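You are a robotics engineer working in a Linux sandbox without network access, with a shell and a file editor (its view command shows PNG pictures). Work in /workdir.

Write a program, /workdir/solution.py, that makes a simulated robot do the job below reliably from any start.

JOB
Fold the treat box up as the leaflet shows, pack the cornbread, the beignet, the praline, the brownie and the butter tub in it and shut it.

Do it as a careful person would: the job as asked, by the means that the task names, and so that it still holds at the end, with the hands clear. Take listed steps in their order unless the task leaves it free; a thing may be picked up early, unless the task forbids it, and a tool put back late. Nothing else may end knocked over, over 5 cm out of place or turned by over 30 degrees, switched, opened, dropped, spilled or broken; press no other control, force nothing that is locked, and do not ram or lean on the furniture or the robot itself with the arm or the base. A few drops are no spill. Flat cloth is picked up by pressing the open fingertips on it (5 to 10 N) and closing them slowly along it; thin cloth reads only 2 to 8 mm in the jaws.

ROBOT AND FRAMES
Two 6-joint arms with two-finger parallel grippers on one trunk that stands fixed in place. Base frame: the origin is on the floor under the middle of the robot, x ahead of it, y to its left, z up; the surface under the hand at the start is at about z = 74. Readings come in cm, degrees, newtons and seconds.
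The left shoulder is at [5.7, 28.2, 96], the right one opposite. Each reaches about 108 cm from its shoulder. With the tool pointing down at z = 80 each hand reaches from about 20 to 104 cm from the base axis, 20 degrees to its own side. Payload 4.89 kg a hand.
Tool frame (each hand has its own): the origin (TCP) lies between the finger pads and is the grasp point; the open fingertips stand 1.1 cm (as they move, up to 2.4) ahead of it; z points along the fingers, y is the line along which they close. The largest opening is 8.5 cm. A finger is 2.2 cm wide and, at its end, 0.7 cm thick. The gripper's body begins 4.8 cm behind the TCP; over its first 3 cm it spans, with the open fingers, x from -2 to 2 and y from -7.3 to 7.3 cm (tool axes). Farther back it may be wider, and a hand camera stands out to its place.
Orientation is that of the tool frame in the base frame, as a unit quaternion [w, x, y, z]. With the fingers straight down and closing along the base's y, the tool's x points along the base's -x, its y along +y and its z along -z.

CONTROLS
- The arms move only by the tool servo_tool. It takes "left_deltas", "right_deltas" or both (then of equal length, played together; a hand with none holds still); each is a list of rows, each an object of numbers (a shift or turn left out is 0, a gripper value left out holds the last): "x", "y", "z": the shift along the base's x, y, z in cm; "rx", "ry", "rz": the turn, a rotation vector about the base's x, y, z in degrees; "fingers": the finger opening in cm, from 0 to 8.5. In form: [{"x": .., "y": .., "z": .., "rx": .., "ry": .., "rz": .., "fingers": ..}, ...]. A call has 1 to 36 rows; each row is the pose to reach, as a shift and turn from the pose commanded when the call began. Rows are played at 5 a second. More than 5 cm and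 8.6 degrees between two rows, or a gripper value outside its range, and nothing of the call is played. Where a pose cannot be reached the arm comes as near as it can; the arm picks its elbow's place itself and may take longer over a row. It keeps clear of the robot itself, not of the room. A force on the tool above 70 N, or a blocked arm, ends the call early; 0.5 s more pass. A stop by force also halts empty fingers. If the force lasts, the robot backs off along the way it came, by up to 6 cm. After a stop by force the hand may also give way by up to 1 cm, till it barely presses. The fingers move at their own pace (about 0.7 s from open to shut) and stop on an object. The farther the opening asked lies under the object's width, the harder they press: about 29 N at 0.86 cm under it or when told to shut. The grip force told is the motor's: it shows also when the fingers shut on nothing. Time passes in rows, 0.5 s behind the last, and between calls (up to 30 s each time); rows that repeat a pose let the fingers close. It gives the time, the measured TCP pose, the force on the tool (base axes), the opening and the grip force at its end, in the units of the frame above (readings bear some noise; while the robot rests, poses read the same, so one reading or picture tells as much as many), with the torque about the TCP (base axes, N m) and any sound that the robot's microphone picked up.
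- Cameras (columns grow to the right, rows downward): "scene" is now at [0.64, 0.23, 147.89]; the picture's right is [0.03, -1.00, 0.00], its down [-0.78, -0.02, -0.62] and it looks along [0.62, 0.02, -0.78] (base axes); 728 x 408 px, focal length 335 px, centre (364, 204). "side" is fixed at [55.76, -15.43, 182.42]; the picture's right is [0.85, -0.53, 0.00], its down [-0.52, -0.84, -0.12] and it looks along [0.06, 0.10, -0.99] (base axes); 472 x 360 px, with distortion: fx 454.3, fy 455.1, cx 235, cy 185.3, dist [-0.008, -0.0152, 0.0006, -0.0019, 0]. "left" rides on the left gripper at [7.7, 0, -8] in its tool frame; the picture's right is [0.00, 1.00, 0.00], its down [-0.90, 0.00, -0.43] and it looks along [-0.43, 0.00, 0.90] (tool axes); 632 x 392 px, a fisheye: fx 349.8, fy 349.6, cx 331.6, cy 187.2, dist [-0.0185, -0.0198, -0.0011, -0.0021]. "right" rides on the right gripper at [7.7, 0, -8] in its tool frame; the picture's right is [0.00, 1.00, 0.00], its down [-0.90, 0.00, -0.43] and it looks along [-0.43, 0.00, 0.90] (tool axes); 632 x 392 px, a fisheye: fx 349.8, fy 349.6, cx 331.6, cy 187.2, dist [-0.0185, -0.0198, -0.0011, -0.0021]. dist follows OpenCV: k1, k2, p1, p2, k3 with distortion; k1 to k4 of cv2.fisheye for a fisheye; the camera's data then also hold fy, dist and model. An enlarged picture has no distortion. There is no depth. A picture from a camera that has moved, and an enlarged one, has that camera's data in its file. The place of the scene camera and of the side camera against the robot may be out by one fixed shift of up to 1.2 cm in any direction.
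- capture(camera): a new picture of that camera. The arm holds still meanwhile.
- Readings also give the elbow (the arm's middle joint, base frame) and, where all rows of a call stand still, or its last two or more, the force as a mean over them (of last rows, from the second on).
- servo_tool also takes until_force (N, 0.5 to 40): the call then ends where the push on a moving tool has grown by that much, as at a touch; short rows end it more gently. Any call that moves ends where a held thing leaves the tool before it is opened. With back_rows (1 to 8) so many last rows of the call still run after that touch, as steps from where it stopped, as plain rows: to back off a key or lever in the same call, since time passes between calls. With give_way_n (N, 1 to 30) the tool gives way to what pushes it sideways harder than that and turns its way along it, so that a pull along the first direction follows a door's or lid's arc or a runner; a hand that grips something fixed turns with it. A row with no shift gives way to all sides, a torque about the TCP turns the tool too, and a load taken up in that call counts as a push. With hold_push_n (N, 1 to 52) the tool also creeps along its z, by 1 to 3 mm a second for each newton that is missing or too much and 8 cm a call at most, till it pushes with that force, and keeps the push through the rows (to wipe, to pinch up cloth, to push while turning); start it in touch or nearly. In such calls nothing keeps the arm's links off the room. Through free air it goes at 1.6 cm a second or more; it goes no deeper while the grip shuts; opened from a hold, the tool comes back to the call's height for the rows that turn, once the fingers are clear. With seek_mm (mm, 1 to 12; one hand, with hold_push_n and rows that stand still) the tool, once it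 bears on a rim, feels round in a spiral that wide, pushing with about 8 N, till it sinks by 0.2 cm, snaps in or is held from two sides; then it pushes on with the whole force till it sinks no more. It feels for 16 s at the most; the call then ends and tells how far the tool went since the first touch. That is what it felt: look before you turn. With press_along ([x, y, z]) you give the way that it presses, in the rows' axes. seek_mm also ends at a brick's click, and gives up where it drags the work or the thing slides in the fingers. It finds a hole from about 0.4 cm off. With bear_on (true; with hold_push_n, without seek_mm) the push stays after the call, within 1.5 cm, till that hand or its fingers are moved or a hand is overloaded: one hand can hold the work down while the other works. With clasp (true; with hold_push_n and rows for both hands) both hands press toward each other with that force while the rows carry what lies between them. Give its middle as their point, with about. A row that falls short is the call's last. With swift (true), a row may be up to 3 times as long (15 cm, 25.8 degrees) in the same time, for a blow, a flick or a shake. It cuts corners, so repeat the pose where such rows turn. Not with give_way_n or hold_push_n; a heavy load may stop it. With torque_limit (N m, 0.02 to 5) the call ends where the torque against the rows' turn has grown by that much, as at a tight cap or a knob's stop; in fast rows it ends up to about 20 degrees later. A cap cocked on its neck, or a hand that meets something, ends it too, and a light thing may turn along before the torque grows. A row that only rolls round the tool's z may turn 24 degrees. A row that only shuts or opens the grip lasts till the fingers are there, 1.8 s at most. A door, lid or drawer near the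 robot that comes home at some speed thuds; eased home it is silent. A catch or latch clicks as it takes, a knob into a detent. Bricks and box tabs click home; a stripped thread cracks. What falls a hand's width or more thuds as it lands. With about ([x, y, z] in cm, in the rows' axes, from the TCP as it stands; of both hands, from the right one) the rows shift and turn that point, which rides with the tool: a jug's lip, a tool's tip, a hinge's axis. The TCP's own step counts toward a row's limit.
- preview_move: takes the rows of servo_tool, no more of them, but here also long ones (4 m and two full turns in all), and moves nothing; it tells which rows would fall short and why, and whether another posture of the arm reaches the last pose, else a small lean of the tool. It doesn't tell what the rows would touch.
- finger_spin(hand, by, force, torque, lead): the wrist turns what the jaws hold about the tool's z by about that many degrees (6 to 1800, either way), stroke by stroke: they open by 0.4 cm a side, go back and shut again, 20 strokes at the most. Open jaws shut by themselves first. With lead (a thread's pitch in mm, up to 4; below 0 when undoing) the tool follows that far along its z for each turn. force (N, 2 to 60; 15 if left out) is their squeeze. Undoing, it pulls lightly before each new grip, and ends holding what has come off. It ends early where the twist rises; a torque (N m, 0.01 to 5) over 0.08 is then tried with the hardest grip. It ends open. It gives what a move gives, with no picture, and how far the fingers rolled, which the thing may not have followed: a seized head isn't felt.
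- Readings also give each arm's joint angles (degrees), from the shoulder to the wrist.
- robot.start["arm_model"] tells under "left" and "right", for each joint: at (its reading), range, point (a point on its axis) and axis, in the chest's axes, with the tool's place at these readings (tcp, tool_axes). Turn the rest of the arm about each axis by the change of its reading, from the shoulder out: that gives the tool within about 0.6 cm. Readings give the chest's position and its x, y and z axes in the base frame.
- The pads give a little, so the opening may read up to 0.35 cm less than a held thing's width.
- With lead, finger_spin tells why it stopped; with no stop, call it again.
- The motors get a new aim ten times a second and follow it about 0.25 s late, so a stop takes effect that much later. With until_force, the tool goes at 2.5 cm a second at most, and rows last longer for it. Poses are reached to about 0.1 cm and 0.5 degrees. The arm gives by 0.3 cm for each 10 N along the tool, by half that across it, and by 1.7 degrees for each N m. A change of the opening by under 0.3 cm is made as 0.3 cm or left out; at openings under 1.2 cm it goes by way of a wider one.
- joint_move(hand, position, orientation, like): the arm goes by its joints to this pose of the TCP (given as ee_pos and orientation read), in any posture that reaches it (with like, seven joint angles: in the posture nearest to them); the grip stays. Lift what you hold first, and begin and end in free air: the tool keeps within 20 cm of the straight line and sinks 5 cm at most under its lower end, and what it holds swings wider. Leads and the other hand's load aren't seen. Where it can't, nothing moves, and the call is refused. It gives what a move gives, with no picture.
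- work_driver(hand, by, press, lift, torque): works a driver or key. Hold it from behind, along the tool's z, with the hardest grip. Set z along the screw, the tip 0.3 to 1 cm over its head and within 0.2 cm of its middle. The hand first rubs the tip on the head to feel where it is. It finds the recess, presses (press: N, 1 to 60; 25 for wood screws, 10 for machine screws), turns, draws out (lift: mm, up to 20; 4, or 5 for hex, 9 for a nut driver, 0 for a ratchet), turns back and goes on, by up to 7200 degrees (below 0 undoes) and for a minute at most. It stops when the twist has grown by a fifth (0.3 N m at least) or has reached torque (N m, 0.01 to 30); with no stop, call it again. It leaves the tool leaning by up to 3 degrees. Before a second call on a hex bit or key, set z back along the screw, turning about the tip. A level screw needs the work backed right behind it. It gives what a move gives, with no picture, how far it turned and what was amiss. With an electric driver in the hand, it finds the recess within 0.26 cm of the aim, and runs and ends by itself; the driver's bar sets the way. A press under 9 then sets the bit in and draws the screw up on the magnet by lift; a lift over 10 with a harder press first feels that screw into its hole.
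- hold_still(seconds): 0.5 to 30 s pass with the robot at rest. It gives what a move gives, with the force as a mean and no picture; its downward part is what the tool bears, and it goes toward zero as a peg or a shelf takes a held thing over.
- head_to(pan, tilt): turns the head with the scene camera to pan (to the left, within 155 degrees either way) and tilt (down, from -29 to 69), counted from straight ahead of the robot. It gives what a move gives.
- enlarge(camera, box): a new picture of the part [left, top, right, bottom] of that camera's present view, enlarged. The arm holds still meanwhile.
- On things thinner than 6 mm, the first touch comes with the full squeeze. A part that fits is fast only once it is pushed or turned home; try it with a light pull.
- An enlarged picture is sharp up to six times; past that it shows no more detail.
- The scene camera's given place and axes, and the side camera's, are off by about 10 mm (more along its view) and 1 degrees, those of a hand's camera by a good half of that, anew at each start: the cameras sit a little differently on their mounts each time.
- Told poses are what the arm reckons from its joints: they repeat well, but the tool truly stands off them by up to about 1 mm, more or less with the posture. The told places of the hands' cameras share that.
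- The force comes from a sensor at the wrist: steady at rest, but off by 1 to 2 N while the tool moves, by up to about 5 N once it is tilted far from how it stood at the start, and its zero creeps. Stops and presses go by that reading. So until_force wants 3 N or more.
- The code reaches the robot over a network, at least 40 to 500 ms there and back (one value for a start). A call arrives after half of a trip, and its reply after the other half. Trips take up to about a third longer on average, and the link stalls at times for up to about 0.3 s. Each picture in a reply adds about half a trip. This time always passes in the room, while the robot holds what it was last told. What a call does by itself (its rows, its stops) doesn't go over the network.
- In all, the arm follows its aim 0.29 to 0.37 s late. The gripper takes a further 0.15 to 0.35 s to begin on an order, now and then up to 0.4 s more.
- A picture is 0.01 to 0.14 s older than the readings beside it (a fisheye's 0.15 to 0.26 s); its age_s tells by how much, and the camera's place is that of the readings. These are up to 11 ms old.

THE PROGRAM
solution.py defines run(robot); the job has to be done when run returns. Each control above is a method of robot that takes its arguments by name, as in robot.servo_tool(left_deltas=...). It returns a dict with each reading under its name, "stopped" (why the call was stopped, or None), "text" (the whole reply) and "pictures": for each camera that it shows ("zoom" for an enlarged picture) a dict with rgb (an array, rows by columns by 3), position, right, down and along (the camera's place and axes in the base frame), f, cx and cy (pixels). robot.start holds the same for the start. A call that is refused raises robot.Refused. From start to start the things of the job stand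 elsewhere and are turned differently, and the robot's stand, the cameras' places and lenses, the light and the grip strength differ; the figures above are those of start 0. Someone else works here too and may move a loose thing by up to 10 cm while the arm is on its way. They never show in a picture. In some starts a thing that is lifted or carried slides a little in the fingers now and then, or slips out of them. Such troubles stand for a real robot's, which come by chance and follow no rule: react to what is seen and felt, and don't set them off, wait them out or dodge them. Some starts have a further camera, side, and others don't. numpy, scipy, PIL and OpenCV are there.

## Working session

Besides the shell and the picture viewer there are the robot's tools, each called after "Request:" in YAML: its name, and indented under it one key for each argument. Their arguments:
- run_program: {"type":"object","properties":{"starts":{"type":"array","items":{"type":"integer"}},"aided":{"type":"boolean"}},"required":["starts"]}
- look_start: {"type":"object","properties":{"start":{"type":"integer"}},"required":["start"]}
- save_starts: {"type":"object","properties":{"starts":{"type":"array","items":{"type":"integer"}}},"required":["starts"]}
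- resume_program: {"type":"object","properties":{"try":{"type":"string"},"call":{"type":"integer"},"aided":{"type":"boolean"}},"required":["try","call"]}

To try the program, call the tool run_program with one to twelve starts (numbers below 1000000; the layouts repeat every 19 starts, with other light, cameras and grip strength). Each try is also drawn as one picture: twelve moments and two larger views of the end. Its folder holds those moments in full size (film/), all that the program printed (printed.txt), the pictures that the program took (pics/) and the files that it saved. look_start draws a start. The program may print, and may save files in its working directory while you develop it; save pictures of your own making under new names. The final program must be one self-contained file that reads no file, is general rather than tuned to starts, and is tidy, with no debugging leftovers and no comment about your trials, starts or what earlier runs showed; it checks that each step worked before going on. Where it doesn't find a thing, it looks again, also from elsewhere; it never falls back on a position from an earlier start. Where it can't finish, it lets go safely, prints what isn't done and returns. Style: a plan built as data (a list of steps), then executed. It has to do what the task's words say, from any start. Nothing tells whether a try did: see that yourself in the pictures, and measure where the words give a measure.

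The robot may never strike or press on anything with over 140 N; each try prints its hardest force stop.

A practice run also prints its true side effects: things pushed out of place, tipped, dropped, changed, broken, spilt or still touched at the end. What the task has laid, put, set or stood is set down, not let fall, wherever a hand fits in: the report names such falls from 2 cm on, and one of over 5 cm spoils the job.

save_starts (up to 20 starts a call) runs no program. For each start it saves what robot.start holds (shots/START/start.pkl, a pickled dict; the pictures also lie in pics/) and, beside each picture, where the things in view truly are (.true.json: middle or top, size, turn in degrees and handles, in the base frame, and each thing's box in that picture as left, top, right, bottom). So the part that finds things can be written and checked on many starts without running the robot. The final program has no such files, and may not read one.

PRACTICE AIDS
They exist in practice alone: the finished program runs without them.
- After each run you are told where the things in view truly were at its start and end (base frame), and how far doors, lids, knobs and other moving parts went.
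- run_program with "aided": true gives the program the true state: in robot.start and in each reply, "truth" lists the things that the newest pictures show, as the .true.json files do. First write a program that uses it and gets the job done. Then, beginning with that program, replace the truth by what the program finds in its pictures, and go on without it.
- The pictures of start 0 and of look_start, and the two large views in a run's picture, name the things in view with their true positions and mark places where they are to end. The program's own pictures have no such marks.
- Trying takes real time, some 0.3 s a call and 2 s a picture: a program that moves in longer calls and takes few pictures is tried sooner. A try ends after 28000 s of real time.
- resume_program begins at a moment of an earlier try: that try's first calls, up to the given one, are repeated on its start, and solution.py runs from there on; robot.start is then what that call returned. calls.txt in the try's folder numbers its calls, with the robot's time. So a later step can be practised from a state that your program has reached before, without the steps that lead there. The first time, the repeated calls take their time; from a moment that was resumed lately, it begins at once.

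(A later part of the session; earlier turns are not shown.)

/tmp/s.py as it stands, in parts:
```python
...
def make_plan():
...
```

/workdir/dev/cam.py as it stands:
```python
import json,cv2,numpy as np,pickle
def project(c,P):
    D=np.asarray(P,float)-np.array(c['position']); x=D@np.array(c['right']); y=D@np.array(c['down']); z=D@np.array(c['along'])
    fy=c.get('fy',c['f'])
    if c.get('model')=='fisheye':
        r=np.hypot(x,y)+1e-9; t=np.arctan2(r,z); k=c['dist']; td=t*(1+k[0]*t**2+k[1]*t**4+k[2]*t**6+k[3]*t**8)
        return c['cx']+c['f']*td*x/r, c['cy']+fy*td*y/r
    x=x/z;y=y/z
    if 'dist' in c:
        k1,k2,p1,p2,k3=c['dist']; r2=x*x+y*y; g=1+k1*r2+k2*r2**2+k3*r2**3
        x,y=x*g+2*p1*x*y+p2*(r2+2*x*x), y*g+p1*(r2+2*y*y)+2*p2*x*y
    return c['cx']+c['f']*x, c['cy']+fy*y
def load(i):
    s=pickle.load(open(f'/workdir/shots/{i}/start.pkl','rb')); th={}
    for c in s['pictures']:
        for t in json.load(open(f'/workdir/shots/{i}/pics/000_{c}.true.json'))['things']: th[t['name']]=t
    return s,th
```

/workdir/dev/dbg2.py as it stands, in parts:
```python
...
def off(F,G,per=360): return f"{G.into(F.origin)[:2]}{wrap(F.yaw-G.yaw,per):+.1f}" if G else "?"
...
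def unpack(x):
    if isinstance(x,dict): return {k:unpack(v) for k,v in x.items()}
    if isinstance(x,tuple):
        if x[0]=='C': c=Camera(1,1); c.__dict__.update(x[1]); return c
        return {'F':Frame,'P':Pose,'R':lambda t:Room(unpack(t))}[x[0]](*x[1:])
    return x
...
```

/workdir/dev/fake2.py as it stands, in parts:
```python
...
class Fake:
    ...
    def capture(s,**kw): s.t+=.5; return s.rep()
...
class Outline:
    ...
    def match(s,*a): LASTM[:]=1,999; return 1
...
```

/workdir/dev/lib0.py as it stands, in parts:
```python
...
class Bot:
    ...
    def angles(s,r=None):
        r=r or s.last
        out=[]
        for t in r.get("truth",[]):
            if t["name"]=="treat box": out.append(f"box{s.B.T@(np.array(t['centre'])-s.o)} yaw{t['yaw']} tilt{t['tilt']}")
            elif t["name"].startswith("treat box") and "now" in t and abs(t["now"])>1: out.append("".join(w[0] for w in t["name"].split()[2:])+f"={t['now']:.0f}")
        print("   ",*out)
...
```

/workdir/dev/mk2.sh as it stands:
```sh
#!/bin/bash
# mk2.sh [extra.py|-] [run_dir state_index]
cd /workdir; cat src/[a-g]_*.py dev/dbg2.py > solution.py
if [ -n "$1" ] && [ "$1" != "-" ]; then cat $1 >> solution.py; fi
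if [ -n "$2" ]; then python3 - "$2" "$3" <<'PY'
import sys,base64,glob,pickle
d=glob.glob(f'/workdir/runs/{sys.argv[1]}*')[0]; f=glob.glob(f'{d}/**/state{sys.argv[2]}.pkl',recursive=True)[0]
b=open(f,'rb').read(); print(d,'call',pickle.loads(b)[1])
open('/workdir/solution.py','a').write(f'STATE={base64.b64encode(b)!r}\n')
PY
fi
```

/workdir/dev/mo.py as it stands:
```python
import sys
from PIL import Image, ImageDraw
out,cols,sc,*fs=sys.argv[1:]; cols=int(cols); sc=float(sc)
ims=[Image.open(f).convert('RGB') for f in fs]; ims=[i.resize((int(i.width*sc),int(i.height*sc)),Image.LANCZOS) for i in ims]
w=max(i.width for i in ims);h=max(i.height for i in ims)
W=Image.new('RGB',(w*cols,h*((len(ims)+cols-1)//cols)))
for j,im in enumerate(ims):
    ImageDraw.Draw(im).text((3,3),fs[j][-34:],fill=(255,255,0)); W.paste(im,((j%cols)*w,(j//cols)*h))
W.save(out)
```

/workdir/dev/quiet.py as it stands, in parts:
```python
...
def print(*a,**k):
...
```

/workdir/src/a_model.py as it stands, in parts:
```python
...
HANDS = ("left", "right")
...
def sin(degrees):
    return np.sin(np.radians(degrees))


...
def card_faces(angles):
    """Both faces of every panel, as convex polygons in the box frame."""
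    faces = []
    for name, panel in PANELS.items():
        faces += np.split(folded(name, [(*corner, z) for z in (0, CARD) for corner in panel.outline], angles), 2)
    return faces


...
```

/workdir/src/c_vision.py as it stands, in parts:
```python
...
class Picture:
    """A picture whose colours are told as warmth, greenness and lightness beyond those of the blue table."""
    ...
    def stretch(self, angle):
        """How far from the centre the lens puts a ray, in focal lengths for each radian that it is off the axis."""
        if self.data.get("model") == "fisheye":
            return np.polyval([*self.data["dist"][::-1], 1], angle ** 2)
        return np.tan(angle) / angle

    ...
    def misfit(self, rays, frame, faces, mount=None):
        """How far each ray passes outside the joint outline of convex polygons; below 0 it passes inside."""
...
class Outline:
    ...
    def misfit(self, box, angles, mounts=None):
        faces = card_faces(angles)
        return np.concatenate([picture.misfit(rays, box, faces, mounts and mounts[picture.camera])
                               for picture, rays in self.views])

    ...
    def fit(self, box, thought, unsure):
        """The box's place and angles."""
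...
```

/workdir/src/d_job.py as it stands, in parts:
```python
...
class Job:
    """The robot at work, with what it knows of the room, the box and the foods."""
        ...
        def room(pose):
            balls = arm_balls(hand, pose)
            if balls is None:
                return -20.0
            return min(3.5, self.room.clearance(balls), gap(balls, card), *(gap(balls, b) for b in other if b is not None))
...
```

Request:
run_program:
  starts: [62,46,47,49,69,51]
  aided: true

```text
start 62: the program ran to its end; ended at 1266 s after 587 calls; force stops 0; side effects: none; picture: runs/086_start62/film.png
truly, at the start (base frame, cm): treat box middle [68.9, -23.1, 74.1], turned 178.0 degrees; cornbread middle [57.0, 21.4, 75.9], turned -86.0 degrees; treat box inside top [68.9, -23.2, 74.2], turned 178.0 degrees; beignet middle [57.0, 5.4, 76.0], turned -87.0 degrees; praline middle [65.2, 17.3, 75.7], turned -70.0 degrees; brownie middle [57.0, 13.4, 75.8], turned -96.0 degrees; butter tub middle [65.2, 9.3, 75.9], turned -90.0 degrees; box leaflet middle [81.9, 20.5, 87.3], turned -90.0 degrees; teal cutting board middle [61.0, 13.4, 74.4], turned -90.0 degrees; treat box right side middle [57.6, -22.6, 74.1], turned to -0.0 degrees (shut 90.0, open 0.0); treat box right front ear middle [58.0, -12.5, 74.1], turned to -0.0 degrees (shut 90.0, open 0.0); treat box right back ear middle [57.2, -32.7, 74.1], turned to 0.0 degrees (shut 90.0, open 0.0); treat box front wall middle [69.3, -12.9, 74.1], turned to -0.0 degrees (shut 90.0, open 0.0); treat box wall top middle [69.4, -10.0, 74.1], turned to -0.0 degrees (shut 90.0, open 0.0); treat box back wall middle [68.5, -33.3, 74.1], turned to -0.0 degrees (shut 90.0, open 0.0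); treat box inner wall middle [69.5, -7.1, 74.1], turned to -0.0 degrees (shut 90.0, open 0.0)
truly, at the end (base frame, cm): treat box middle [66.6, -12.6, 74.1], turned 169.0 degrees; cornbread middle [68.9, -17.5, 75.3], turned -102.0 degrees; treat box inside top [66.6, -12.7, 74.2], turned 169.0 degrees; beignet middle [62.5, -16.2, 75.4], turned -100.0 degrees; praline middle [62.3, -10.0, 75.1], turned -101.0 degrees; brownie middle [71.6, -11.8, 75.2], turned -101.0 degrees; butter tub middle [66.9, -10.9, 75.3], turned -98.0 degrees; treat box wall top middle [68.0, -5.5, 79.5], turned to 88.4 degrees (shut 90.0, open 0.0); treat box left front ear middle [73.5, -6.6, 76.7], turned to 89.6 degrees (shut 90.0, open 0.0); treat box lid flap middle [67.9, -6.1, 77.1], turned to 87.2 degrees (shut 90.0, open 0.0); treat box inner wall middle [67.9, -5.8, 76.9], turned to 90.8 degrees (shut 90.0, open 0.0); treat box front wall middle [68.0, -5.3, 76.8], turned to 89.5 degrees (shut 90.0, open 0.0); treat box lid middle [66.5, -13.2, 79.4], turned to 92.7 degrees (shut 90.0, open 0.0); treat box left lid wing middle [74.3, -14.4, 77.4], turned to 100.7 degrees (shut 90.0, open 0.0); treat box left side middle [75.0, -14.3, 76.8], turned to 91.0 degrees (shut 90.0, open 0.0); treat box right front ear middle [62.4, -4.4, 76.8], turned to 89.6 degrees (shut 90.0, open 0.0)
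truly, parts that move: treat box right side turns from 90 (shut) to 0 (open) degrees: -0 at the start, -0 to 155.4 on the way, 89.7 at the end; treat box right front ear turns from 90 (shut) to 0 (open) degrees: -0 at the start, -50.9 to 155.7 on the way, 89.6 at the end; treat box right back ear turns from 90 (shut) to 0 (open) degrees: 0 at the start, -50.8 to 154.8 on the way, 89.5 at the end; treat box front wall turns from 90 (shut) to 0 (open) degrees: -0 at the start, -0.1 to 90.4 on the way, 89.5 at the end; treat box wall top turns from 90 (shut) to 0 (open) degrees: -0 at the start, -0 to 102.6 on the way, 88.4 at the end; treat box back wall turns from 90 (shut) to 0 (open) degrees: -0 at the start, -0.4 to 90.5 on the way, 87.8 at the end; treat box inner wall turns from 90 (shut) to 0 (open) degrees: -0 at the start, -0 to 105.8 on the way, 90.8 at the end; treat box left lid wing turns from 90 (shut) to 0 (open) degrees: 0 at the start, 0 to 170.5 on the way, 100.7 at the end
1: saw [-0.16 -0.11]-0.3 m0.90/710
5: saw [-0.13 -0.13]+0.0 m0.90/818 fs92 fbe92/90
6: saw [-0.18 -0.17]+0.3 m0.90/782 ns89 nfe88/91
9: saw [-0.17 -0.15]-0.2 m0.87/780 fw89/90 wt90/82 iw90/97
10: saw [-0.1 -0.22]-0.0 m0.89/795
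12: saw [-0.15 -0.14]+0.1 m0.90/814 fw103/101
13: saw [-0.12 -0.18]+0.4 m0.89/864 nw100
14: saw [-0.09 -0.15]+0.4 m0.89/860 flap61
16: saw [-0.07 -0.12]+0.3 m0.86/751 bw42 lid25/24
22: saw [-0.31 -0.11]-0.2 m0.87/725 bw88 lid92/93 flap88/87 fw92/101 nw69
22: saw [-0.25 -0.12]-0.3 m0.91/975 bw88 lid91/93 flap88/87 fw92/101 nw70
22: ALL DONE t1262

start 46: the program ran to its end; ended at 1090 s after 549 calls; force stops 0; side effects: none; picture: runs/086_start46/film.png
truly, at the start (base frame, cm): treat box middle [35.7, -15.6, 74.1], turned -165.0 degrees; cornbread middle [35.5, 17.1, 75.9], turned 97.0 degrees; treat box inside top [35.7, -15.7, 74.2], turned -165.0 degrees; beignet middle [34.7, 33.1, 76.0], turned 96.0 degrees; praline middle [27.1, 20.7, 75.7], turned 113.0 degrees; brownie middle [35.1, 25.1, 75.8], turned 87.0 degrees; butter tub middle [26.7, 28.7, 75.9], turned 93.0 degrees; box leaflet middle [51.9, 25.5, 87.3], turned -90.0 degrees; door lever middle [67.2, 71.1, 102.1], turned to -0.0 degrees (shut 0.0, open 40.0); treat box left front ear middle [43.9, -2.8, 74.1], turned to -0.0 degrees (shut 90.0, open 0.0); treat box left side middle [46.6, -12.6, 74.1], turned to -0.0 degrees (shut 90.0, open 0.0); treat box left back ear middle [49.2, -22.4, 74.1], turned to 0.0 degrees (shut 90.0, open 0.0); treat box front wall middle [33.0, -5.7, 74.1], turned to -0.0 degrees (shut 90.0, open 0.0); treat box wall top middle [32.2, -2.9, 74.1], turned to -0.0 degrees (shut 90.0, open 0.0); treat box inner wall middle [31.5, -0.1, 74.1], turned to -0.0 degrees (shut 90.0, open 0.0); treat box back wall middle [38.3, -25.4, 74.1], turned to -0.0 degrees (shut 90.0, open 0.0)
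truly, at the end (base frame, cm): treat box middle [39.9, -5.1, 74.1], turned 180.0 degrees; cornbread middle [43.1, -9.4, 75.3], turned 90.0 degrees; treat box inside top [39.9, -5.2, 74.2], turned 180.0 degrees; beignet middle [36.6, -9.4, 75.4], turned 92.0 degrees; praline middle [35.5, -3.3, 75.1], turned 90.0 degrees; brownie middle [44.7, -3.3, 75.2], turned 90.0 degrees; butter tub middle [40.1, -3.4, 75.3], turned 64.0 degrees; treat box wall top middle [40.0, 2.2, 79.5], turned to 88.2 degrees (shut 90.0, open 0.0); treat box lid middle [39.9, -5.7, 79.5], turned to 92.4 degrees (shut 90.0, open 0.0); treat box lid flap middle [39.9, 1.5, 77.1], turned to 87.4 degrees (shut 90.0, open 0.0); treat box left front ear middle [45.6, 2.1, 76.7], turned to 89.6 degrees (shut 90.0, open 0.0); treat box inner wall middle [40.0, 1.9, 76.9], turned to 91.0 degrees (shut 90.0, open 0.0); treat box front wall middle [40.0, 2.4, 76.8], turned to 89.5 degrees (shut 90.0, open 0.0); treat box left lid wing middle [47.8, -5.4, 77.4], turned to 98.5 degrees (shut 90.0, open 0.0); treat box left side middle [48.4, -5.2, 76.8], turned to 91.2 degrees (shut 90.0, open 0.0); treat box back wall middle [39.8, -12.7, 76.8], turned to 87.8 degrees (shut 90.0, open 0.0)
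truly, parts that move: door lever turns from 0 (shut) to 40 (open) degrees: -0 at the start, -0 to -0 on the way, -0 at the end; treat box left front ear turns from 90 (shut) to 0 (open) degrees: -0 at the start, -61.1 to 152.4 on the way, 89.6 at the end; treat box left side turns from 90 (shut) to 0 (open) degrees: -0 at the start, -0 to 158.1 on the way, 91.2 at the end; treat box left back ear turns from 90 (shut) to 0 (open) degrees: 0 at the start, -61 to 153.3 on the way, 89.6 at the end; treat box front wall turns from 90 (shut) to 0 (open) degrees: -0 at the start, -0.1 to 90.5 on the way, 89.5 at the end; treat box wall top turns from 90 (shut) to 0 (open) degrees: -0 at the start, -0 to 103 on the way, 88.2 at the end; treat box inner wall turns from 90 (shut) to 0 (open) degrees: -0 at the start, -0 to 107.4 on the way, 91 at the end; treat box back wall turns from 90 (shut) to 0 (open) degrees: -0 at the start, -0.4 to 90.4 on the way, 87.8 at the end
22: ALL DONE t1088

start 47: the program ran to its end; ended at 1174 s after 586 calls; force stops 1, the hardest at 70 N; side effects: none; picture: runs/086_start47/film.png
truly, at the start (base frame, cm): treat box middle [50.1, -17.3, 74.1], turned 165.0 degrees; cornbread middle [32.6, 32.5, 75.9], turned -87.0 degrees; treat box inside top [50.0, -17.4, 74.2], turned 165.0 degrees; beignet middle [32.5, 16.5, 76.0], turned -88.0 degrees; praline middle [40.8, 28.4, 75.7], turned -71.0 degrees; brownie middle [32.6, 24.5, 75.8], turned -97.0 degrees; butter tub middle [40.7, 20.4, 75.9], turned -91.0 degrees; box leaflet middle [56.8, 26.6, 87.3], turned -89.0 degrees; treat box inner wall middle [54.3, -1.9, 74.1], turned to -0.0 degrees (shut 90.0, open 0.0); treat box wall top middle [53.6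, -4.7, 74.1], turned to -0.0 degrees (shut 90.0, open 0.0); treat box front wall middle [52.8, -7.5, 74.1], turned to -0.0 degrees (shut 90.0, open 0.0); door lever middle [72.2, 71.1, 102.1], turned to -0.0 degrees (shut 0.0, open 40.0); treat box left front ear middle [63.6, -10.6, 74.1], turned to -0.0 degrees (shut 90.0, open 0.0); treat box right front ear middle [41.9, -4.5, 74.1], turned to -0.0 degrees (shut 90.0, open 0.0); treat box left side middle [61.0, -20.4, 74.1], turned to -0.0 degrees (shut 90.0, open 0.0); teal cutting board middle [36.6, 24.4, 74.4], turned -91.0 degrees
truly, at the end (base frame, cm): treat box middle [41.5, -2.3, 74.1], turned -180.0 degrees; cornbread middle [44.9, -6.8, 75.3], turned -90.0 degrees; treat box inside top [41.5, -2.4, 74.2], turned -180.0 degrees; beignet middle [38.2, -6.6, 75.4], turned -90.0 degrees; praline middle [36.5, -0.2, 75.1], turned -89.0 degrees; brownie middle [46.4, -0.6, 75.2], turned -89.0 degrees; butter tub middle [41.2, -0.5, 75.3], turned -102.0 degrees; treat box wall top middle [41.5, 5.0, 79.5], turned to 87.8 degrees (shut 90.0, open 0.0); treat box lid middle [41.5, -2.9, 79.4], turned to 92.7 degrees (shut 90.0, open 0.0); treat box lid flap middle [41.5, 4.3, 77.1], turned to 87.1 degrees (shut 90.0, open 0.0); treat box left front ear middle [47.1, 5.0, 76.7], turned to 89.6 degrees (shut 90.0, open 0.0); treat box inner wall middle [41.5, 4.7, 76.9], turned to 91.4 degrees (shut 90.0, open 0.0); treat box front wall middle [41.5, 5.2, 76.8], turned to 89.5 degrees (shut 90.0, open 0.0); treat box left lid wing middle [49.4, -2.5, 77.4], turned to 99.9 degrees (shut 90.0, open 0.0); treat box left side middle [50.0, -2.2, 76.8], turned to 91.2 degrees (shut 90.0, open 0.0); treat box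 back wall middle [41.6, -9.9, 76.8], turned to 87.8 degrees (shut 90.0, open 0.0)
truly, parts that move: treat box inner wall turns from 90 (shut) to 0 (open) degrees: -0 at the start, -0 to 107.8 on the way, 91.4 at the end; treat box wall top turns from 90 (shut) to 0 (open) degrees: -0 at the start, -0 to 103.1 on the way, 87.8 at the end; treat box front wall turns from 90 (shut) to 0 (open) degrees: -0 at the start, -0.1 to 90.5 on the way, 89.5 at the end; door lever turns from 0 (shut) to 40 (open) degrees: -0 at the start, -0 to -0 on the way, -0 at the end; treat box left front ear turns from 90 (shut) to 0 (open) degrees: -0 at the start, -65.5 to 152.1 on the way, 89.6 at the end; treat box right front ear turns from 90 (shut) to 0 (open) degrees: -0 at the start, -59 to 155.4 on the way, 89.6 at the end; treat box left side turns from 90 (shut) to 0 (open) degrees: -0 at the start, -0 to 159.4 on the way, 91.2 at the end; treat box left lid wing turns from 90 (shut) to 0 (open) degrees: 0 at the start, 0 to 170.1 on the way, 99.9 at the end
7: stance 0.2 left cam80 lean6@-180 hold [ -0. -11.] cam-120 lean12@-120
13: ! 289 ['stopped in row 4 (right hand): the force on the tool passed its limit at 70 N (the readings are from after the', 'stopped in row 4 (right hand): the force on the tool passed its limit at 70 N (the reading']
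13: a move ended early (stopped in row 4 (right hand): the force on the tool passed its limit at 70 N (the readings are from after the stop); the commanded pose is now the measured one)
13: saw [0.09 0.08]+0.3 m1.00/641 nw97/99
22: saw [0.03 0.12]+0.3 m0.88/642 bw116/88 lid92/93 flap72/87 fw92/100 nw92
22: saw [0.02 0.11]+0.4 m1.00/609 bw87/88 lid91/93 flap77/87 fw92/100 nw92
22: ALL DONE t1172

start 49: the program ran to its end; ended at 1263 s after 588 calls; force stops 0; side effects: none; picture: runs/086_start49/film.png
truly, at the start (base frame, cm): treat box middle [40.0, -21.4, 74.1], turned -169.0 degrees; cornbread middle [26.7, 19.7, 75.9], turned -85.0 degrees; treat box inside top [40.1, -21.6, 74.2], turned -169.0 degrees; beignet middle [27.1, 3.7, 76.0], turned -86.0 degrees; praline middle [35.0, 15.8, 75.7], turned -69.0 degrees; brownie middle [26.9, 11.7, 75.8], turned -95.0 degrees; butter tub middle [35.2, 7.8, 75.9], turned -89.0 degrees; box leaflet middle [51.6, 20.0, 87.3], turned -89.0 degrees; treat box left lid wing middle [54.2, -39.3, 74.1], turned to 0.0 degrees (shut 90.0, open 0.0); treat box left back ear middle [53.1, -29.1, 74.1], turned to 0.0 degrees (shut 90.0, open 0.0); treat box left side middle [51.1, -19.2, 74.1], turned to -0.0 degrees (shut 90.0, open 0.0); treat box lid middle [44.0, -41.0, 74.1], turned to 0.0 degrees (shut 90.0, open 0.0); treat box back wall middle [42.1, -31.4, 74.1], turned to -0.0 degrees (shut 90.0, open 0.0); treat box lid flap middle [45.9, -50.2, 74.1], turned to 0.0 degrees (shut 90.0, open 0.0); treat box left front ear middle [49.1, -9.3, 74.1], turned to -0.0 degrees (shut 90.0, open 0.0); treat box right lid wing middle [33.9, -43.4, 74.1], turned to 0.0 degrees (shut 90.0, open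 0.0)
truly, at the end (base frame, cm): treat box middle [36.1, -13.8, 74.1], turned -170.0 degrees; cornbread middle [40.0, -17.5, 75.3], turned -81.0 degrees; treat box inside top [36.2, -13.9, 74.2], turned -170.0 degrees; beignet middle [33.7, -18.8, 75.4], turned -78.0 degrees; praline middle [31.3, -12.8, 75.1], turned -80.0 degrees; brownie middle [40.5, -11.3, 75.2], turned -79.0 degrees; butter tub middle [36.0, -12.1, 75.3], turned -107.0 degrees; treat box wall top middle [34.9, -6.7, 79.5], turned to 88.3 degrees (shut 90.0, open 0.0); treat box lid middle [36.2, -14.4, 79.5], turned to 92.5 degrees (shut 90.0, open 0.0); treat box lid flap middle [35.0, -7.3, 77.1], turned to 87.4 degrees (shut 90.0, open 0.0); treat box inner wall middle [34.9, -6.9, 76.9], turned to 91.0 degrees (shut 90.0, open 0.0); treat box front wall middle [34.8, -6.4, 76.8], turned to 89.5 degrees (shut 90.0, open 0.0); treat box left front ear middle [40.4, -5.7, 76.7], turned to 89.6 degrees (shut 90.0, open 0.0); treat box left lid wing middle [44.0, -12.6, 77.4], turned to 97.8 degrees (shut 90.0, open 0.0); treat box right front ear middle [29.3, -7.7, 76.7], turned to 89.6 degrees (shut 90.0, open 0.0); treat box left side middle [44.5, -12.3, 76.8], turned to 91.2 degrees (shut 90.0, open 0.0)
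truly, parts that move: treat box left lid wing turns from 90 (shut) to 0 (open) degrees: 0 at the start, 0 to 166.8 on the way, 97.8 at the end; treat box left back ear turns from 90 (shut) to 0 (open) degrees: 0 at the start, -62 to 151.3 on the way, 89.6 at the end; treat box left side turns from 90 (shut) to 0 (open) degrees: -0 at the start, -0 to 158.4 on the way, 91.2 at the end; treat box lid turns from 90 (shut) to 0 (open) degrees: 0 at the start, -0.1 to 92.5 on the way, 92.5 at the end; treat box back wall turns from 90 (shut) to 0 (open) degrees: -0 at the start, -0.2 to 90.5 on the way, 87.8 at the end; treat box lid flap turns from 90 (shut) to 0 (open) degrees: 0 at the start, 0 to 104.9 on the way, 87.4 at the end; treat box left front ear turns from 90 (shut) to 0 (open) degrees: -0 at the start, -62.1 to 152.8 on the way, 89.6 at the end; treat box right lid wing turns from 90 (shut) to 0 (open) degrees: 0 at the start, 0 to 167 on the way, 99.6 at the end
1: saw [ 0.06 -0.19]+0.2 m0.90/627
2: stance 0.4 left cam180 lean13@-180 hold [-2. -4.] cam-90 lean25@-90
12: pry 6.5 slipped
13: saw [-0.09 -0.17]+0.6 m0.99/812 nw88
22: ALL DONE t1260

start 69: the program ran to its end; ended at 1276 s after 551 calls; force stops 0; side effects: none; picture: runs/086_start69/film.png
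truly, at the start (base frame, cm): treat box middle [38.8, -23.6, 74.1], turned 176.0 degrees; cornbread middle [26.3, 21.7, 75.9], turned -84.0 degrees; treat box inside top [38.8, -23.7, 74.2], turned 176.0 degrees; beignet middle [26.9, 5.7, 76.0], turned -85.0 degrees; praline middle [34.6, 18.0, 75.7], turned -68.0 degrees; brownie middle [26.6, 13.7, 75.8], turned -94.0 degrees; butter tub middle [34.9, 10.0, 75.9], turned -88.0 degrees; box leaflet middle [51.8, 21.3, 87.3], turned -92.0 degrees; treat box left front ear middle [50.7, -14.1, 74.1], turned to -0.0 degrees (shut 90.0, open 0.0); treat box left side middle [50.1, -24.3, 74.1], turned to -0.0 degrees (shut 90.0, open 0.0); treat box front wall middle [39.4, -13.4, 74.1], turned to -0.0 degrees (shut 90.0, open 0.0); treat box wall top middle [39.6, -10.5, 74.1], turned to -0.0 degrees (shut 90.0, open 0.0); treat box inner wall middle [39.8, -7.6, 74.1], turned to -0.0 degrees (shut 90.0, open 0.0); treat box left back ear middle [49.5, -34.4, 74.1], turned to 0.0 degrees (shut 90.0, open 0.0); teal cutting board middle [30.6, 13.9, 74.4], turned -88.0 degrees; treat box back wall middle [38.2, -33.7, 74.1], turned to -0.0 degrees (shut 90.0, open 0.0)
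truly, at the end (base frame, cm): treat box middle [33.3, -12.6, 74.1], turned -159.0 degrees; cornbread middle [37.6, -15.8, 75.3], turned -162.0 degrees; treat box inside top [33.4, -12.7, 74.2], turned -159.0 degrees; beignet middle [31.8, -18.0, 75.4], turned -67.0 degrees; praline middle [28.3, -12.5, 75.1], turned -68.0 degrees; brownie middle [37.2, -9.2, 75.2], turned -158.0 degrees; butter tub middle [32.9, -11.1, 75.3], turned -105.0 degrees; treat box wall top middle [30.7, -5.8, 79.5], turned to 88.1 degrees (shut 90.0, open 0.0); treat box lid middle [33.5, -13.1, 79.5], turned to 92.2 degrees (shut 90.0, open 0.0); treat box lid flap middle [30.9, -6.4, 77.2], turned to 87.7 degrees (shut 90.0, open 0.0); treat box inner wall middle [30.8, -6.1, 76.9], turned to 91.1 degrees (shut 90.0, open 0.0); treat box front wall middle [30.6, -5.6, 76.8], turned to 89.5 degrees (shut 90.0, open 0.0); treat box left front ear middle [35.9, -3.8, 76.7], turned to 89.6 degrees (shut 90.0, open 0.0); treat box right front ear middle [25.4, -7.9, 76.8], turned to 89.6 degrees (shut 90.0, open 0.0); treat box right back ear middle [30.6, -21.4, 76.8], turned to 89.5 degrees (shut 90.0, open 0.0); treat box left lid wing middle [40.8, -9.9, 77.4], turned to 98.6 degrees (shut 90.0, open 0.0)
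truly, parts that move: treat box left front ear turns from 90 (shut) to 0 (open) degrees: -0 at the start, -62.6 to 149 on the way, 89.6 at the end; treat box left side turns from 90 (shut) to 0 (open) degrees: -0 at the start, -0 to 158.5 on the way, 91 at the end; treat box front wall turns from 90 (shut) to 0 (open) degrees: -0 at the start, -0.1 to 90.5 on the way, 89.5 at the end; treat box wall top turns from 90 (shut) to 0 (open) degrees: -0 at the start, -0 to 102.5 on the way, 88.1 at the end; treat box inner wall turns from 90 (shut) to 0 (open) degrees: -0 at the start, -0 to 105.1 on the way, 91.1 at the end; treat box left back ear turns from 90 (shut) to 0 (open) degrees: 0 at the start, -62.6 to 153.3 on the way, 89.6 at the end; treat box back wall turns from 90 (shut) to 0 (open) degrees: -0 at the start, -0.3 to 90.5 on the way, 87.8 at the end; treat box left lid wing turns from 90 (shut) to 0 (open) degrees: 0 at the start, 0 to 167.7 on the way, 98.6 at the end
22: ALL DONE t1272

start 51: the program ran to its end; ended at 1204 s after 527 calls; force stops 0; side effects: none; picture: runs/086_start51/film.png
truly, at the start (base frame, cm): treat box middle [42.9, -24.2, 74.1], turned 172.0 degrees; cornbread middle [32.0, 27.7, 75.9], turned -86.0 degrees; treat box inside top [42.9, -24.3, 74.2], turned 172.0 degrees; beignet middle [32.1, 11.7, 76.0], turned -87.0 degrees; praline middle [40.2, 23.7, 75.7], turned -70.0 degrees; brownie middle [32.1, 19.7, 75.8], turned -96.0 degrees; butter tub middle [40.3, 15.7, 75.9], turned -90.0 degrees; treat box left front ear middle [55.5, -15.6, 74.1], turned to -0.0 degrees (shut 90.0, open 0.0); box leaflet middle [58.1, 16.4, 87.3], turned -90.0 degrees; treat box wall top middle [44.7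, -11.2, 74.1], turned to -0.0 degrees (shut 90.0, open 0.0); treat box front wall middle [44.3, -14.1, 74.1], turned to -0.0 degrees (shut 90.0, open 0.0); treat box inner wall middle [45.1, -8.3, 74.1], turned to -0.0 degrees (shut 90.0, open 0.0); treat box left side middle [54.1, -25.7, 74.1], turned to -0.0 degrees (shut 90.0, open 0.0); treat box right front ear middle [33.2, -12.5, 74.1], turned to -0.0 degrees (shut 90.0, open 0.0); treat box left back ear middle [52.7, -35.7, 74.1], turned to 0.0 degrees (shut 90.0, open 0.0); teal cutting board middle [36.1, 19.7, 74.4], turned -90.0 degrees
truly, at the end (base frame, cm): treat box middle [44.9, -14.9, 74.1], turned 169.0 degrees; cornbread middle [47.2, -19.8, 75.3], turned -102.0 degrees; treat box inside top [44.9, -15.0, 74.2], turned 169.0 degrees; beignet middle [40.8, -18.4, 75.4], turned 171.0 degrees; praline middle [40.6, -12.1, 75.1], turned -101.0 degrees; brownie middle [49.9, -14.1, 75.2], turned -100.0 degrees; butter tub middle [45.3, -13.3, 75.3], turned -114.0 degrees; treat box wall top middle [46.3, -7.7, 79.5], turned to 87.8 degrees (shut 90.0, open 0.0); treat box lid middle [44.8, -15.4, 79.5], turned to 92.3 degrees (shut 90.0, open 0.0); treat box lid flap middle [46.2, -8.4, 77.2], turned to 87.5 degrees (shut 90.0, open 0.0); treat box left front ear middle [51.9, -8.8, 76.8], turned to 89.6 degrees (shut 90.0, open 0.0); treat box inner wall middle [46.2, -8.0, 76.9], turned to 91.5 degrees (shut 90.0, open 0.0); treat box front wall middle [46.3, -7.5, 76.8], turned to 89.5 degrees (shut 90.0, open 0.0); treat box left lid wing middle [52.6, -16.6, 77.4], turned to 99.4 degrees (shut 90.0, open 0.0); treat box left side middle [53.3, -16.5, 76.8], turned to 90.2 degrees (shut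 90.0, open 0.0); treat box back wall middle [43.4, -22.3, 76.8], turned to 87.8 degrees (shut 90.0, open 0.0)
truly, parts that move: treat box left front ear turns from 90 (shut) to 0 (open) degrees: -0 at the start, -65.1 to 148.1 on the way, 89.6 at the end; treat box wall top turns from 90 (shut) to 0 (open) degrees: -0 at the start, -0 to 102.3 on the way, 87.8 at the end; treat box front wall turns from 90 (shut) to 0 (open) degrees: -0 at the start, -0.1 to 90.5 on the way, 89.5 at the end; treat box inner wall turns from 90 (shut) to 0 (open) degrees: -0 at the start, -0 to 107.4 on the way, 91.5 at the end; treat box left side turns from 90 (shut) to 0 (open) degrees: -0 at the start, -0 to 159.2 on the way, 90.2 at the end; treat box right front ear turns from 90 (shut) to 0 (open) degrees: -0 at the start, -49.8 to 153.5 on the way, 89.6 at the end; treat box left back ear turns from 90 (shut) to 0 (open) degrees: 0 at the start, -65.1 to 152.3 on the way, 89.5 at the end; treat box lid turns from 90 (shut) to 0 (open) degrees: 0 at the start, -0.2 to 92.3 on the way, 92.3 at the end
7: stance -0.2 left cam80 lean6@-180 hold [ -0. -11.] cam-120 lean12@-120
7: saw [-0.1 0.18]+0.2 m1.00/945 fs92/92 ffe88/88
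22: ALL DONE t1201
```

```bash
cd /workdir; sed -n '/^13 /,/^14 /p' runs/086_start47/full.txt | cut -c1-150; sed -n 274,292p runs/086_start47/calls.txt | tr '\n' ';'; echo; sed -n '/^7 /,/^8 /p' runs/086_start51/full.txt;  sed -n '/^13 /,/^14 /p' runs/086_start49/full.txt; head -3 runs/086_start62/full.txt; ls runs/086_start47/pics | grep png | tail -12 | tr '\n' ' '; ls runs/086_start62/pics | grep png | tail -12 | tr '\n' ' '; cat dev/vt.py | head -30
```

```text
13 fold up the near wing #280 t586
   ! 289 ['stopped in row 4 (right hand): the force on the tool passed its limit at 70 N (the readings are from after the', 'stopped in row 4 (right h
  a move ended early (stopped in row 4 (right hand): the force on the tool passed its limit at 70 N (the readings are from after the stop); the comman
   saw [0.06 0.07]-0.1 m1.00/679 nw0
   saw [0.09 0.08]+0.3 m1.00/641 nw97/99
14 fold up the flap #322 t666
274 578.9 s hold_still;275 580.5 s servo_tool;276 582.5 s servo_tool;277 585.3 s servo_tool;278 586.4 s hold_still;279 586.6 s capture;280 586.8 s capture;281 590.5 s servo_tool;282 593.9 s servo_tool;283 595.7 s servo_tool;284 598.3 s servo_tool;285 598.5 s capture;286 598.7 s capture;287 600.6 s servo_tool;288 602.9 s servo_tool;289 604.2 s servo_tool;290 606.0 s servo_tool;291 608.0 s servo_tool;292 610.9 s servo_tool;
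7 fold in the far front ear #152 t359
   stance -0.2 left cam80 lean6@-180 hold [ -0. -11.] cam-120 lean12@-120
   goal [ 17.   -41.27] 0
   saw [-0.1   0.16]-0.4 m1.00/835
   stance 1.0 left cam80 lean6@-180 hold [ -0. -11.] cam-120 lean12@-120
   saw [-0.1   0.18]+0.2 m1.00/945 fs92/92 ffe88/88
8 fold up the front wall #185 t442
13 fold up the near wing #291 t665
   stance 0.8 left cam180 lean13@-0 hold [  2. -23.] cam-0 lean25@-0
   saw [-0.01 -0.19]+0.5 m1.00/806 nw88
   stance 0.8 left cam180 lean13@0 hold [  2. -23.] cam-0 lean25@0
   saw [-0.09 -0.17]+0.6 m0.99/812 nw88
14 fold up the flap #339 t781
0 find the table, the cutting board  #0 t0
   survey [-0.13 -0.1 ]-0.3 m0.96 box [ 20.15 -43.52] -2 board [ 0.54 -0.53]-0.7
1 slide the blank to where both hand #25 t44
566_right.png 590_left.png 595_left.png 596_right.png 614_left.png 615_right.png 621_left.png 622_right.png 640_left.png 641_right.png 642_scene.png 643_zoom.png 571_left.png 594_left.png 600_left.png 601_right.png 619_left.png 620_right.png 626_left.png 627_right.png 645_left.png 646_right.png 647_scene.png 648_zoom.png import sys,glob,os; sys.path.insert(0,'/workdir/dev')
from cam import load
import pickle
exec(''.join(open(f).read() for f in sorted(glob.glob('/workdir/src/[a-c]_*.py'))))
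np.set_printoptions(precision=1, suppress=True, linewidth=200)
L=pickle.load(open('/workdir/dev/layouts.pkl','rb'))
def one(i):
    s,th=load(i); cam=Camera(1.5,1); pic=Picture(s['pictures']['scene'],cam)
    T=Frame(*L[i%19]['table'])
    try:
        t=find_table(pic); o=f"table {T.into(t.origin)[:2]} {wrap(t.yaw-T.yaw):+.1f}"
        B=Frame((*th['treat box']['centre'][:2],74),th['treat box']['yaw']+180)
        b=find_box(pic,t,{}); o+=f" box {B.into(b.origin)[:2]} {wrap(b.yaw-B.yaw):+.1f} rel {t.into(b.origin)[:2]-T.into(B.origin)[:2]}"
        bd=find_board(pic,t); c=Frame(*L[i%19]['board']); o+=f" board {c.into(bd.origin)[:2]} {wrap(bd.yaw-c.yaw,180):+.1f}"
    except Trouble as e: o=str(e)
    return f"{i} L{i%19} {o}"
if __name__=='__main__':
    from multiprocessing import Pool
    with Pool(2) as p:
        for r in p.imap(one,eval(sys.argv[1])): print(r,flush=True)
```

```bash
cd /workdir; cat > solution.py <<'E'
def run(robot):
    s=robot.start
    print(s['text'][:1100])
    r=robot.capture(camera='left'); robot.capture(camera='right'); robot.capture(camera='scene')
E
cd runs/086_start47/pics; ls | grep png | tr '\n' ' ' | cut -c 700-1100
```

```text
ng 275_right.png 284_left.png 285_right.png 287_left.png 288_right.png 296_left.png 297_right.png 302_left.png 303_right.png 324_left.png 325_right.png 330_left.png 331_right.png 339_left.png 340_right.png 346_left.png 347_right.png 368_left.png 369_right.png 374_left.png 375_right.png 391_left.png 392_right.png 397_left.png 398_right.png 407_left.png 408_right.png 413_left.png 414_right.png 423_le
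```

Request:
resume_program:
  try: "086_start47"
  call: 289
  aided: false

```text
start 47: the program ran to its end; ended at 605 s after 3 calls; force stops 1, the hardest at 70 N; side effects: treat box lid is still touched; picture: runs/087_start47/film.png
truly, at the start (base frame, cm): treat box middle [50.1, -17.3, 74.1], turned 165.0 degrees; cornbread middle [32.6, 32.5, 75.9], turned -87.0 degrees; treat box inside top [50.0, -17.4, 74.2], turned 165.0 degrees; beignet middle [32.5, 16.5, 76.0], turned -88.0 degrees; praline middle [40.8, 28.4, 75.7], turned -71.0 degrees; brownie middle [32.6, 24.5, 75.8], turned -97.0 degrees; butter tub middle [40.7, 20.4, 75.9], turned -91.0 degrees; box leaflet middle [56.8, 26.6, 87.3], turned -89.0 degrees; treat box inner wall middle [54.3, -1.9, 74.1], turned to -0.0 degrees (shut 90.0, open 0.0); treat box wall top middle [53.6, -4.7, 74.1], turned to -0.0 degrees (shut 90.0, open 0.0); treat box front wall middle [52.8, -7.5, 74.1], turned to -0.0 degrees (shut 90.0, open 0.0); door lever middle [72.2, 71.1, 102.1], turned to -0.0 degrees (shut 0.0, open 40.0); treat box left front ear middle [63.6, -10.6, 74.1], turned to -0.0 degrees (shut 90.0, open 0.0); treat box right front ear middle [41.9, -4.5, 74.1], turned to -0.0 degrees (shut 90.0, open 0.0); treat box left side middle [61.0, -20.4, 74.1], turned to -0.0 degrees (shut 90.0, open 0.0); teal cutting board middle [36.6, 24.4, 74.4], turned -91.0 degrees
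truly, at the end (base frame, cm): treat box middle [41.4, -3.2, 74.1], turned 180.0 degrees; cornbread middle [32.6, 32.5, 75.9], turned -87.0 degrees; treat box inside top [41.4, -3.3, 74.2], turned 180.0 degrees; beignet middle [32.5, 16.5, 76.0], turned -88.0 degrees; praline middle [40.8, 28.4, 75.7], turned -71.0 degrees; brownie middle [32.6, 24.5, 75.8], turned -97.0 degrees; butter tub middle [40.7, 20.4, 75.9], turned -91.0 degrees; treat box lid middle [41.3, -23.2, 74.1], turned to 0.1 degrees (shut 90.0, open 0.0); treat box right lid wing middle [31.0, -23.5, 74.1], turned to 0.4 degrees (shut 90.0, open 0.0); treat box back wall middle [41.4, -13.4, 74.1], turned to -0.1 degrees (shut 90.0, open 0.0); treat box left lid wing middle [49.2, -23.6, 76.2], turned to 100.4 degrees (shut 90.0, open 0.0); treat box left back ear middle [47.0, -10.3, 76.7], turned to 91.9 degrees (shut 90.0, open 0.0); treat box right back ear middle [35.7, -10.4, 76.7], turned to 89.7 degrees (shut 90.0, open 0.0); treat box lid flap middle [41.3, -32.6, 74.1], turned to 0.1 degrees (shut 90.0, open 0.0); treat box left side middle [49.9, -3.2, 76.8], turned to 91.3 degrees (shut 90.0, open 0.0); treat box right side middle [32.8, -3.2, 76.8], turned to 91.3 degrees (shut 90.0, open 0.0)
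truly, parts that move: treat box inner wall turns from 90 (shut) to 0 (open) degrees: -0 at the start, -0 to 107.8 on the way, 91.5 at the end; treat box wall top turns from 90 (shut) to 0 (open) degrees: -0 at the start, -0 to 103.1 on the way, 87.7 at the end; treat box front wall turns from 90 (shut) to 0 (open) degrees: -0 at the start, -0.1 to 90.5 on the way, 89.5 at the end; door lever turns from 0 (shut) to 40 (open) degrees: -0 at the start, -0 to -0 on the way, -0 at the end; treat box left front ear turns from 90 (shut) to 0 (open) degrees: -0 at the start, -65.5 to 152.1 on the way, 89.6 at the end; treat box right front ear turns from 90 (shut) to 0 (open) degrees: -0 at the start, -59 to 155.4 on the way, 89.6 at the end; treat box left side turns from 90 (shut) to 0 (open) degrees: -0 at the start, -0 to 159.4 on the way, 91.3 at the end; treat box left lid wing turns from 90 (shut) to 0 (open) degrees: 0 at the start, 0 to 170.1 on the way, 100.4 at the end
t: 604.2
left_ee_pos: [43.61, -19.12, 76.89]
left_orientation: [0.159, 0.69, 0.689, -0.155]
left_wrist_force: [0.8, 0.9, 1.9]
left_mean force: [-0.78, 2.03, 18.71]
left_wrist_torque: [-0.18, 0.1, 0.0]
left_grip_width: 2.27
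left_finger_force: 0.1
left_joint angles: [41.2, 42.7, 0.0, 101.0, 161.5, 71.3, -45.8]
left_elbow: [27.2, 22.51, 127.2]
right_ee_pos: [27.19, -26.63, 76.6]
right_orientation: [-0.111, 0.002, 0.994, 0.004]
right_wrist_force: [-0.5, -1.2, 0.4]
right_mean force: [-1.9, -1.15, 9.53]
right_wrist_torque: [0.07, -0.09, -0.03]
right_grip_width: 0.0
right_finger_force: 26.1
right_joint angles: [3.8, 3.1, 0.0, 153.7, 144.1, 88.7, 3.9]
right_elbow: [8.29, -41.09, 138.42]
right joints allow a turn about the tool's z of: [170.0, -170.0]
chest position: [0.0, 0.0, 96.02]
chest axes: [[1.0, 0.0, 0.0], [0.0, 1.0, 0.0], [0.0, 0.0, 1.0]]
head pan, tilt: [16.0, 61.5]
stops so far: 1, the hardest at 70 N
stopped in row 4 (right hand): the force on the tool passed its limit at 70 N (the readings are from after the stop); the commanded pose is now the measured one
```

```bash
cd /workdir; dev/mk2.sh -; cat > dev/iv.py <<'E'
"iv.py run state left right [unsure...] : replays inspect on saved pictures"
import sys,os,json,glob
os.environ['OMP_NUM_THREADS']='1'
exec(''.join(open(f).read() for f in sorted(glob.glob('/workdir/src/[a-g]_*.py')))+open('/workdir/dev/dbg2.py').read())
from PIL import Image
def loadjob(run,state):
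    d=pickle.load(open(f'/workdir/runs/{run}/state{state}.pkl','rb'))[2]
    class R: start={h+k:v for h in HANDS for k,v in (('_ee_pos',[50,0,100]),('_orientation',[0,0,1,0]),('_grip_width',8))}
    job=Job(R); job.__dict__.update(unpack(d)); return job
def pic(job,run,name):
    p=f'/workdir/runs/{run}/pics/{name}'; d=json.load(open(p+'.json')); d={k:(np.array(v) if isinstance(v,list) else v) for k,v in d.items()}
    d['rgb']=np.array(Image.open(p+'.png').convert('RGB')); return Picture(d,job.cameras[name.split('_')[1]])
def draw(outline,box,angles,out):
    ims=[]
    for picture,rays in outline.views:
        im=picture.data['rgb'].copy(); m=picture.misfit(rays,box,card_faces(angles))
        a=np.arccos(rays[:,2:]); px=picture.centre+picture.focal*rays[:,:2]/np.sin(a)*a*picture.stretch(a)
        for p,e in zip(px,m): cv2.circle(im,tuple(int(v) for v in p),1,(0,255,0) if abs(e)<0.25 else (255,255,0) if abs(e)>4 else (255,0,0) if e>0 else (255,0,255),-1)
        ims.append(im)
    Image.fromarray(np.hstack(ims)).save(out)
if __name__=='__main__':
    run,state,l,r=sys.argv[1:5]; job=loadjob(run,state); step=make_plan()[int(state)]
    job.angles.update(getattr(step,'outcome',{})); unsure=list(getattr(step,'outcome',{}))
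    ps=[pic(job,run,l+'_left'),pic(job,run,r+'_right')]
    o=Outline(ps,job.room.table,job.box,job.angles); t=time.time(); box,angles=o.fit(job.box,job.angles,unsure)
    print(o.match(box,angles),off(box,job.box),{k:round(angles[k]) for k in unsure},time.time()-t,{k:c.mount for k,c in job.cameras.items()})
    draw(o,box,angles,sys.argv[5])
E
python3 dev/iv.py 086_start62 22 619 620 /tmp/a.png; python3 dev/iv.py 086_start47 22 614 615 /tmp/b.png; ls runs/086_start49/pics | grep png | tr '\n' ' ' | grep -o "3[0-9][0-9]_[a-z]*" | tr '\n' ' '; python3 dev/mo.py /tmp/c.png 1 1 /tmp/a.png /tmp/b.png
```

```text
0.8744827586206897 [-0.05  0.15]-0.5 {'back wall': 88, 'lid': 92, 'flap': 88, 'far wing': 92, 'near wing': 69} 1.3089749813079834 {'scene': array([-0.51,  0.97,  0.4 ,  0.53,  0.08,  0.42]), 'left': array([-0.16,  0.62, -1.53, -0.46, -0.23, -0.07]), 'right': array([ 0.53,  0.05, -0.41, -0.14,  0.22, -0.25])}
0.881619937694704 [-0.1   0.53]-0.1 {'back wall': 116, 'lid': 92, 'flap': 72, 'far wing': 92, 'near wing': 92} 1.2751939296722412 {'scene': array([-1.84,  1.02,  0.21, -0.07,  0.39, -0.74]), 'left': array([ 0.24, -0.29, -0.51, -0.04,  0.55, -0.42]), 'right': array([ 0.17,  0.21,  0.56,  0.08,  0.34, -0.75])}
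300_left 301_right 333_left 334_right 341_left 342_right 366_left 367_right 374_left 375_right 384_left 385_right 391_left 392_right 
```

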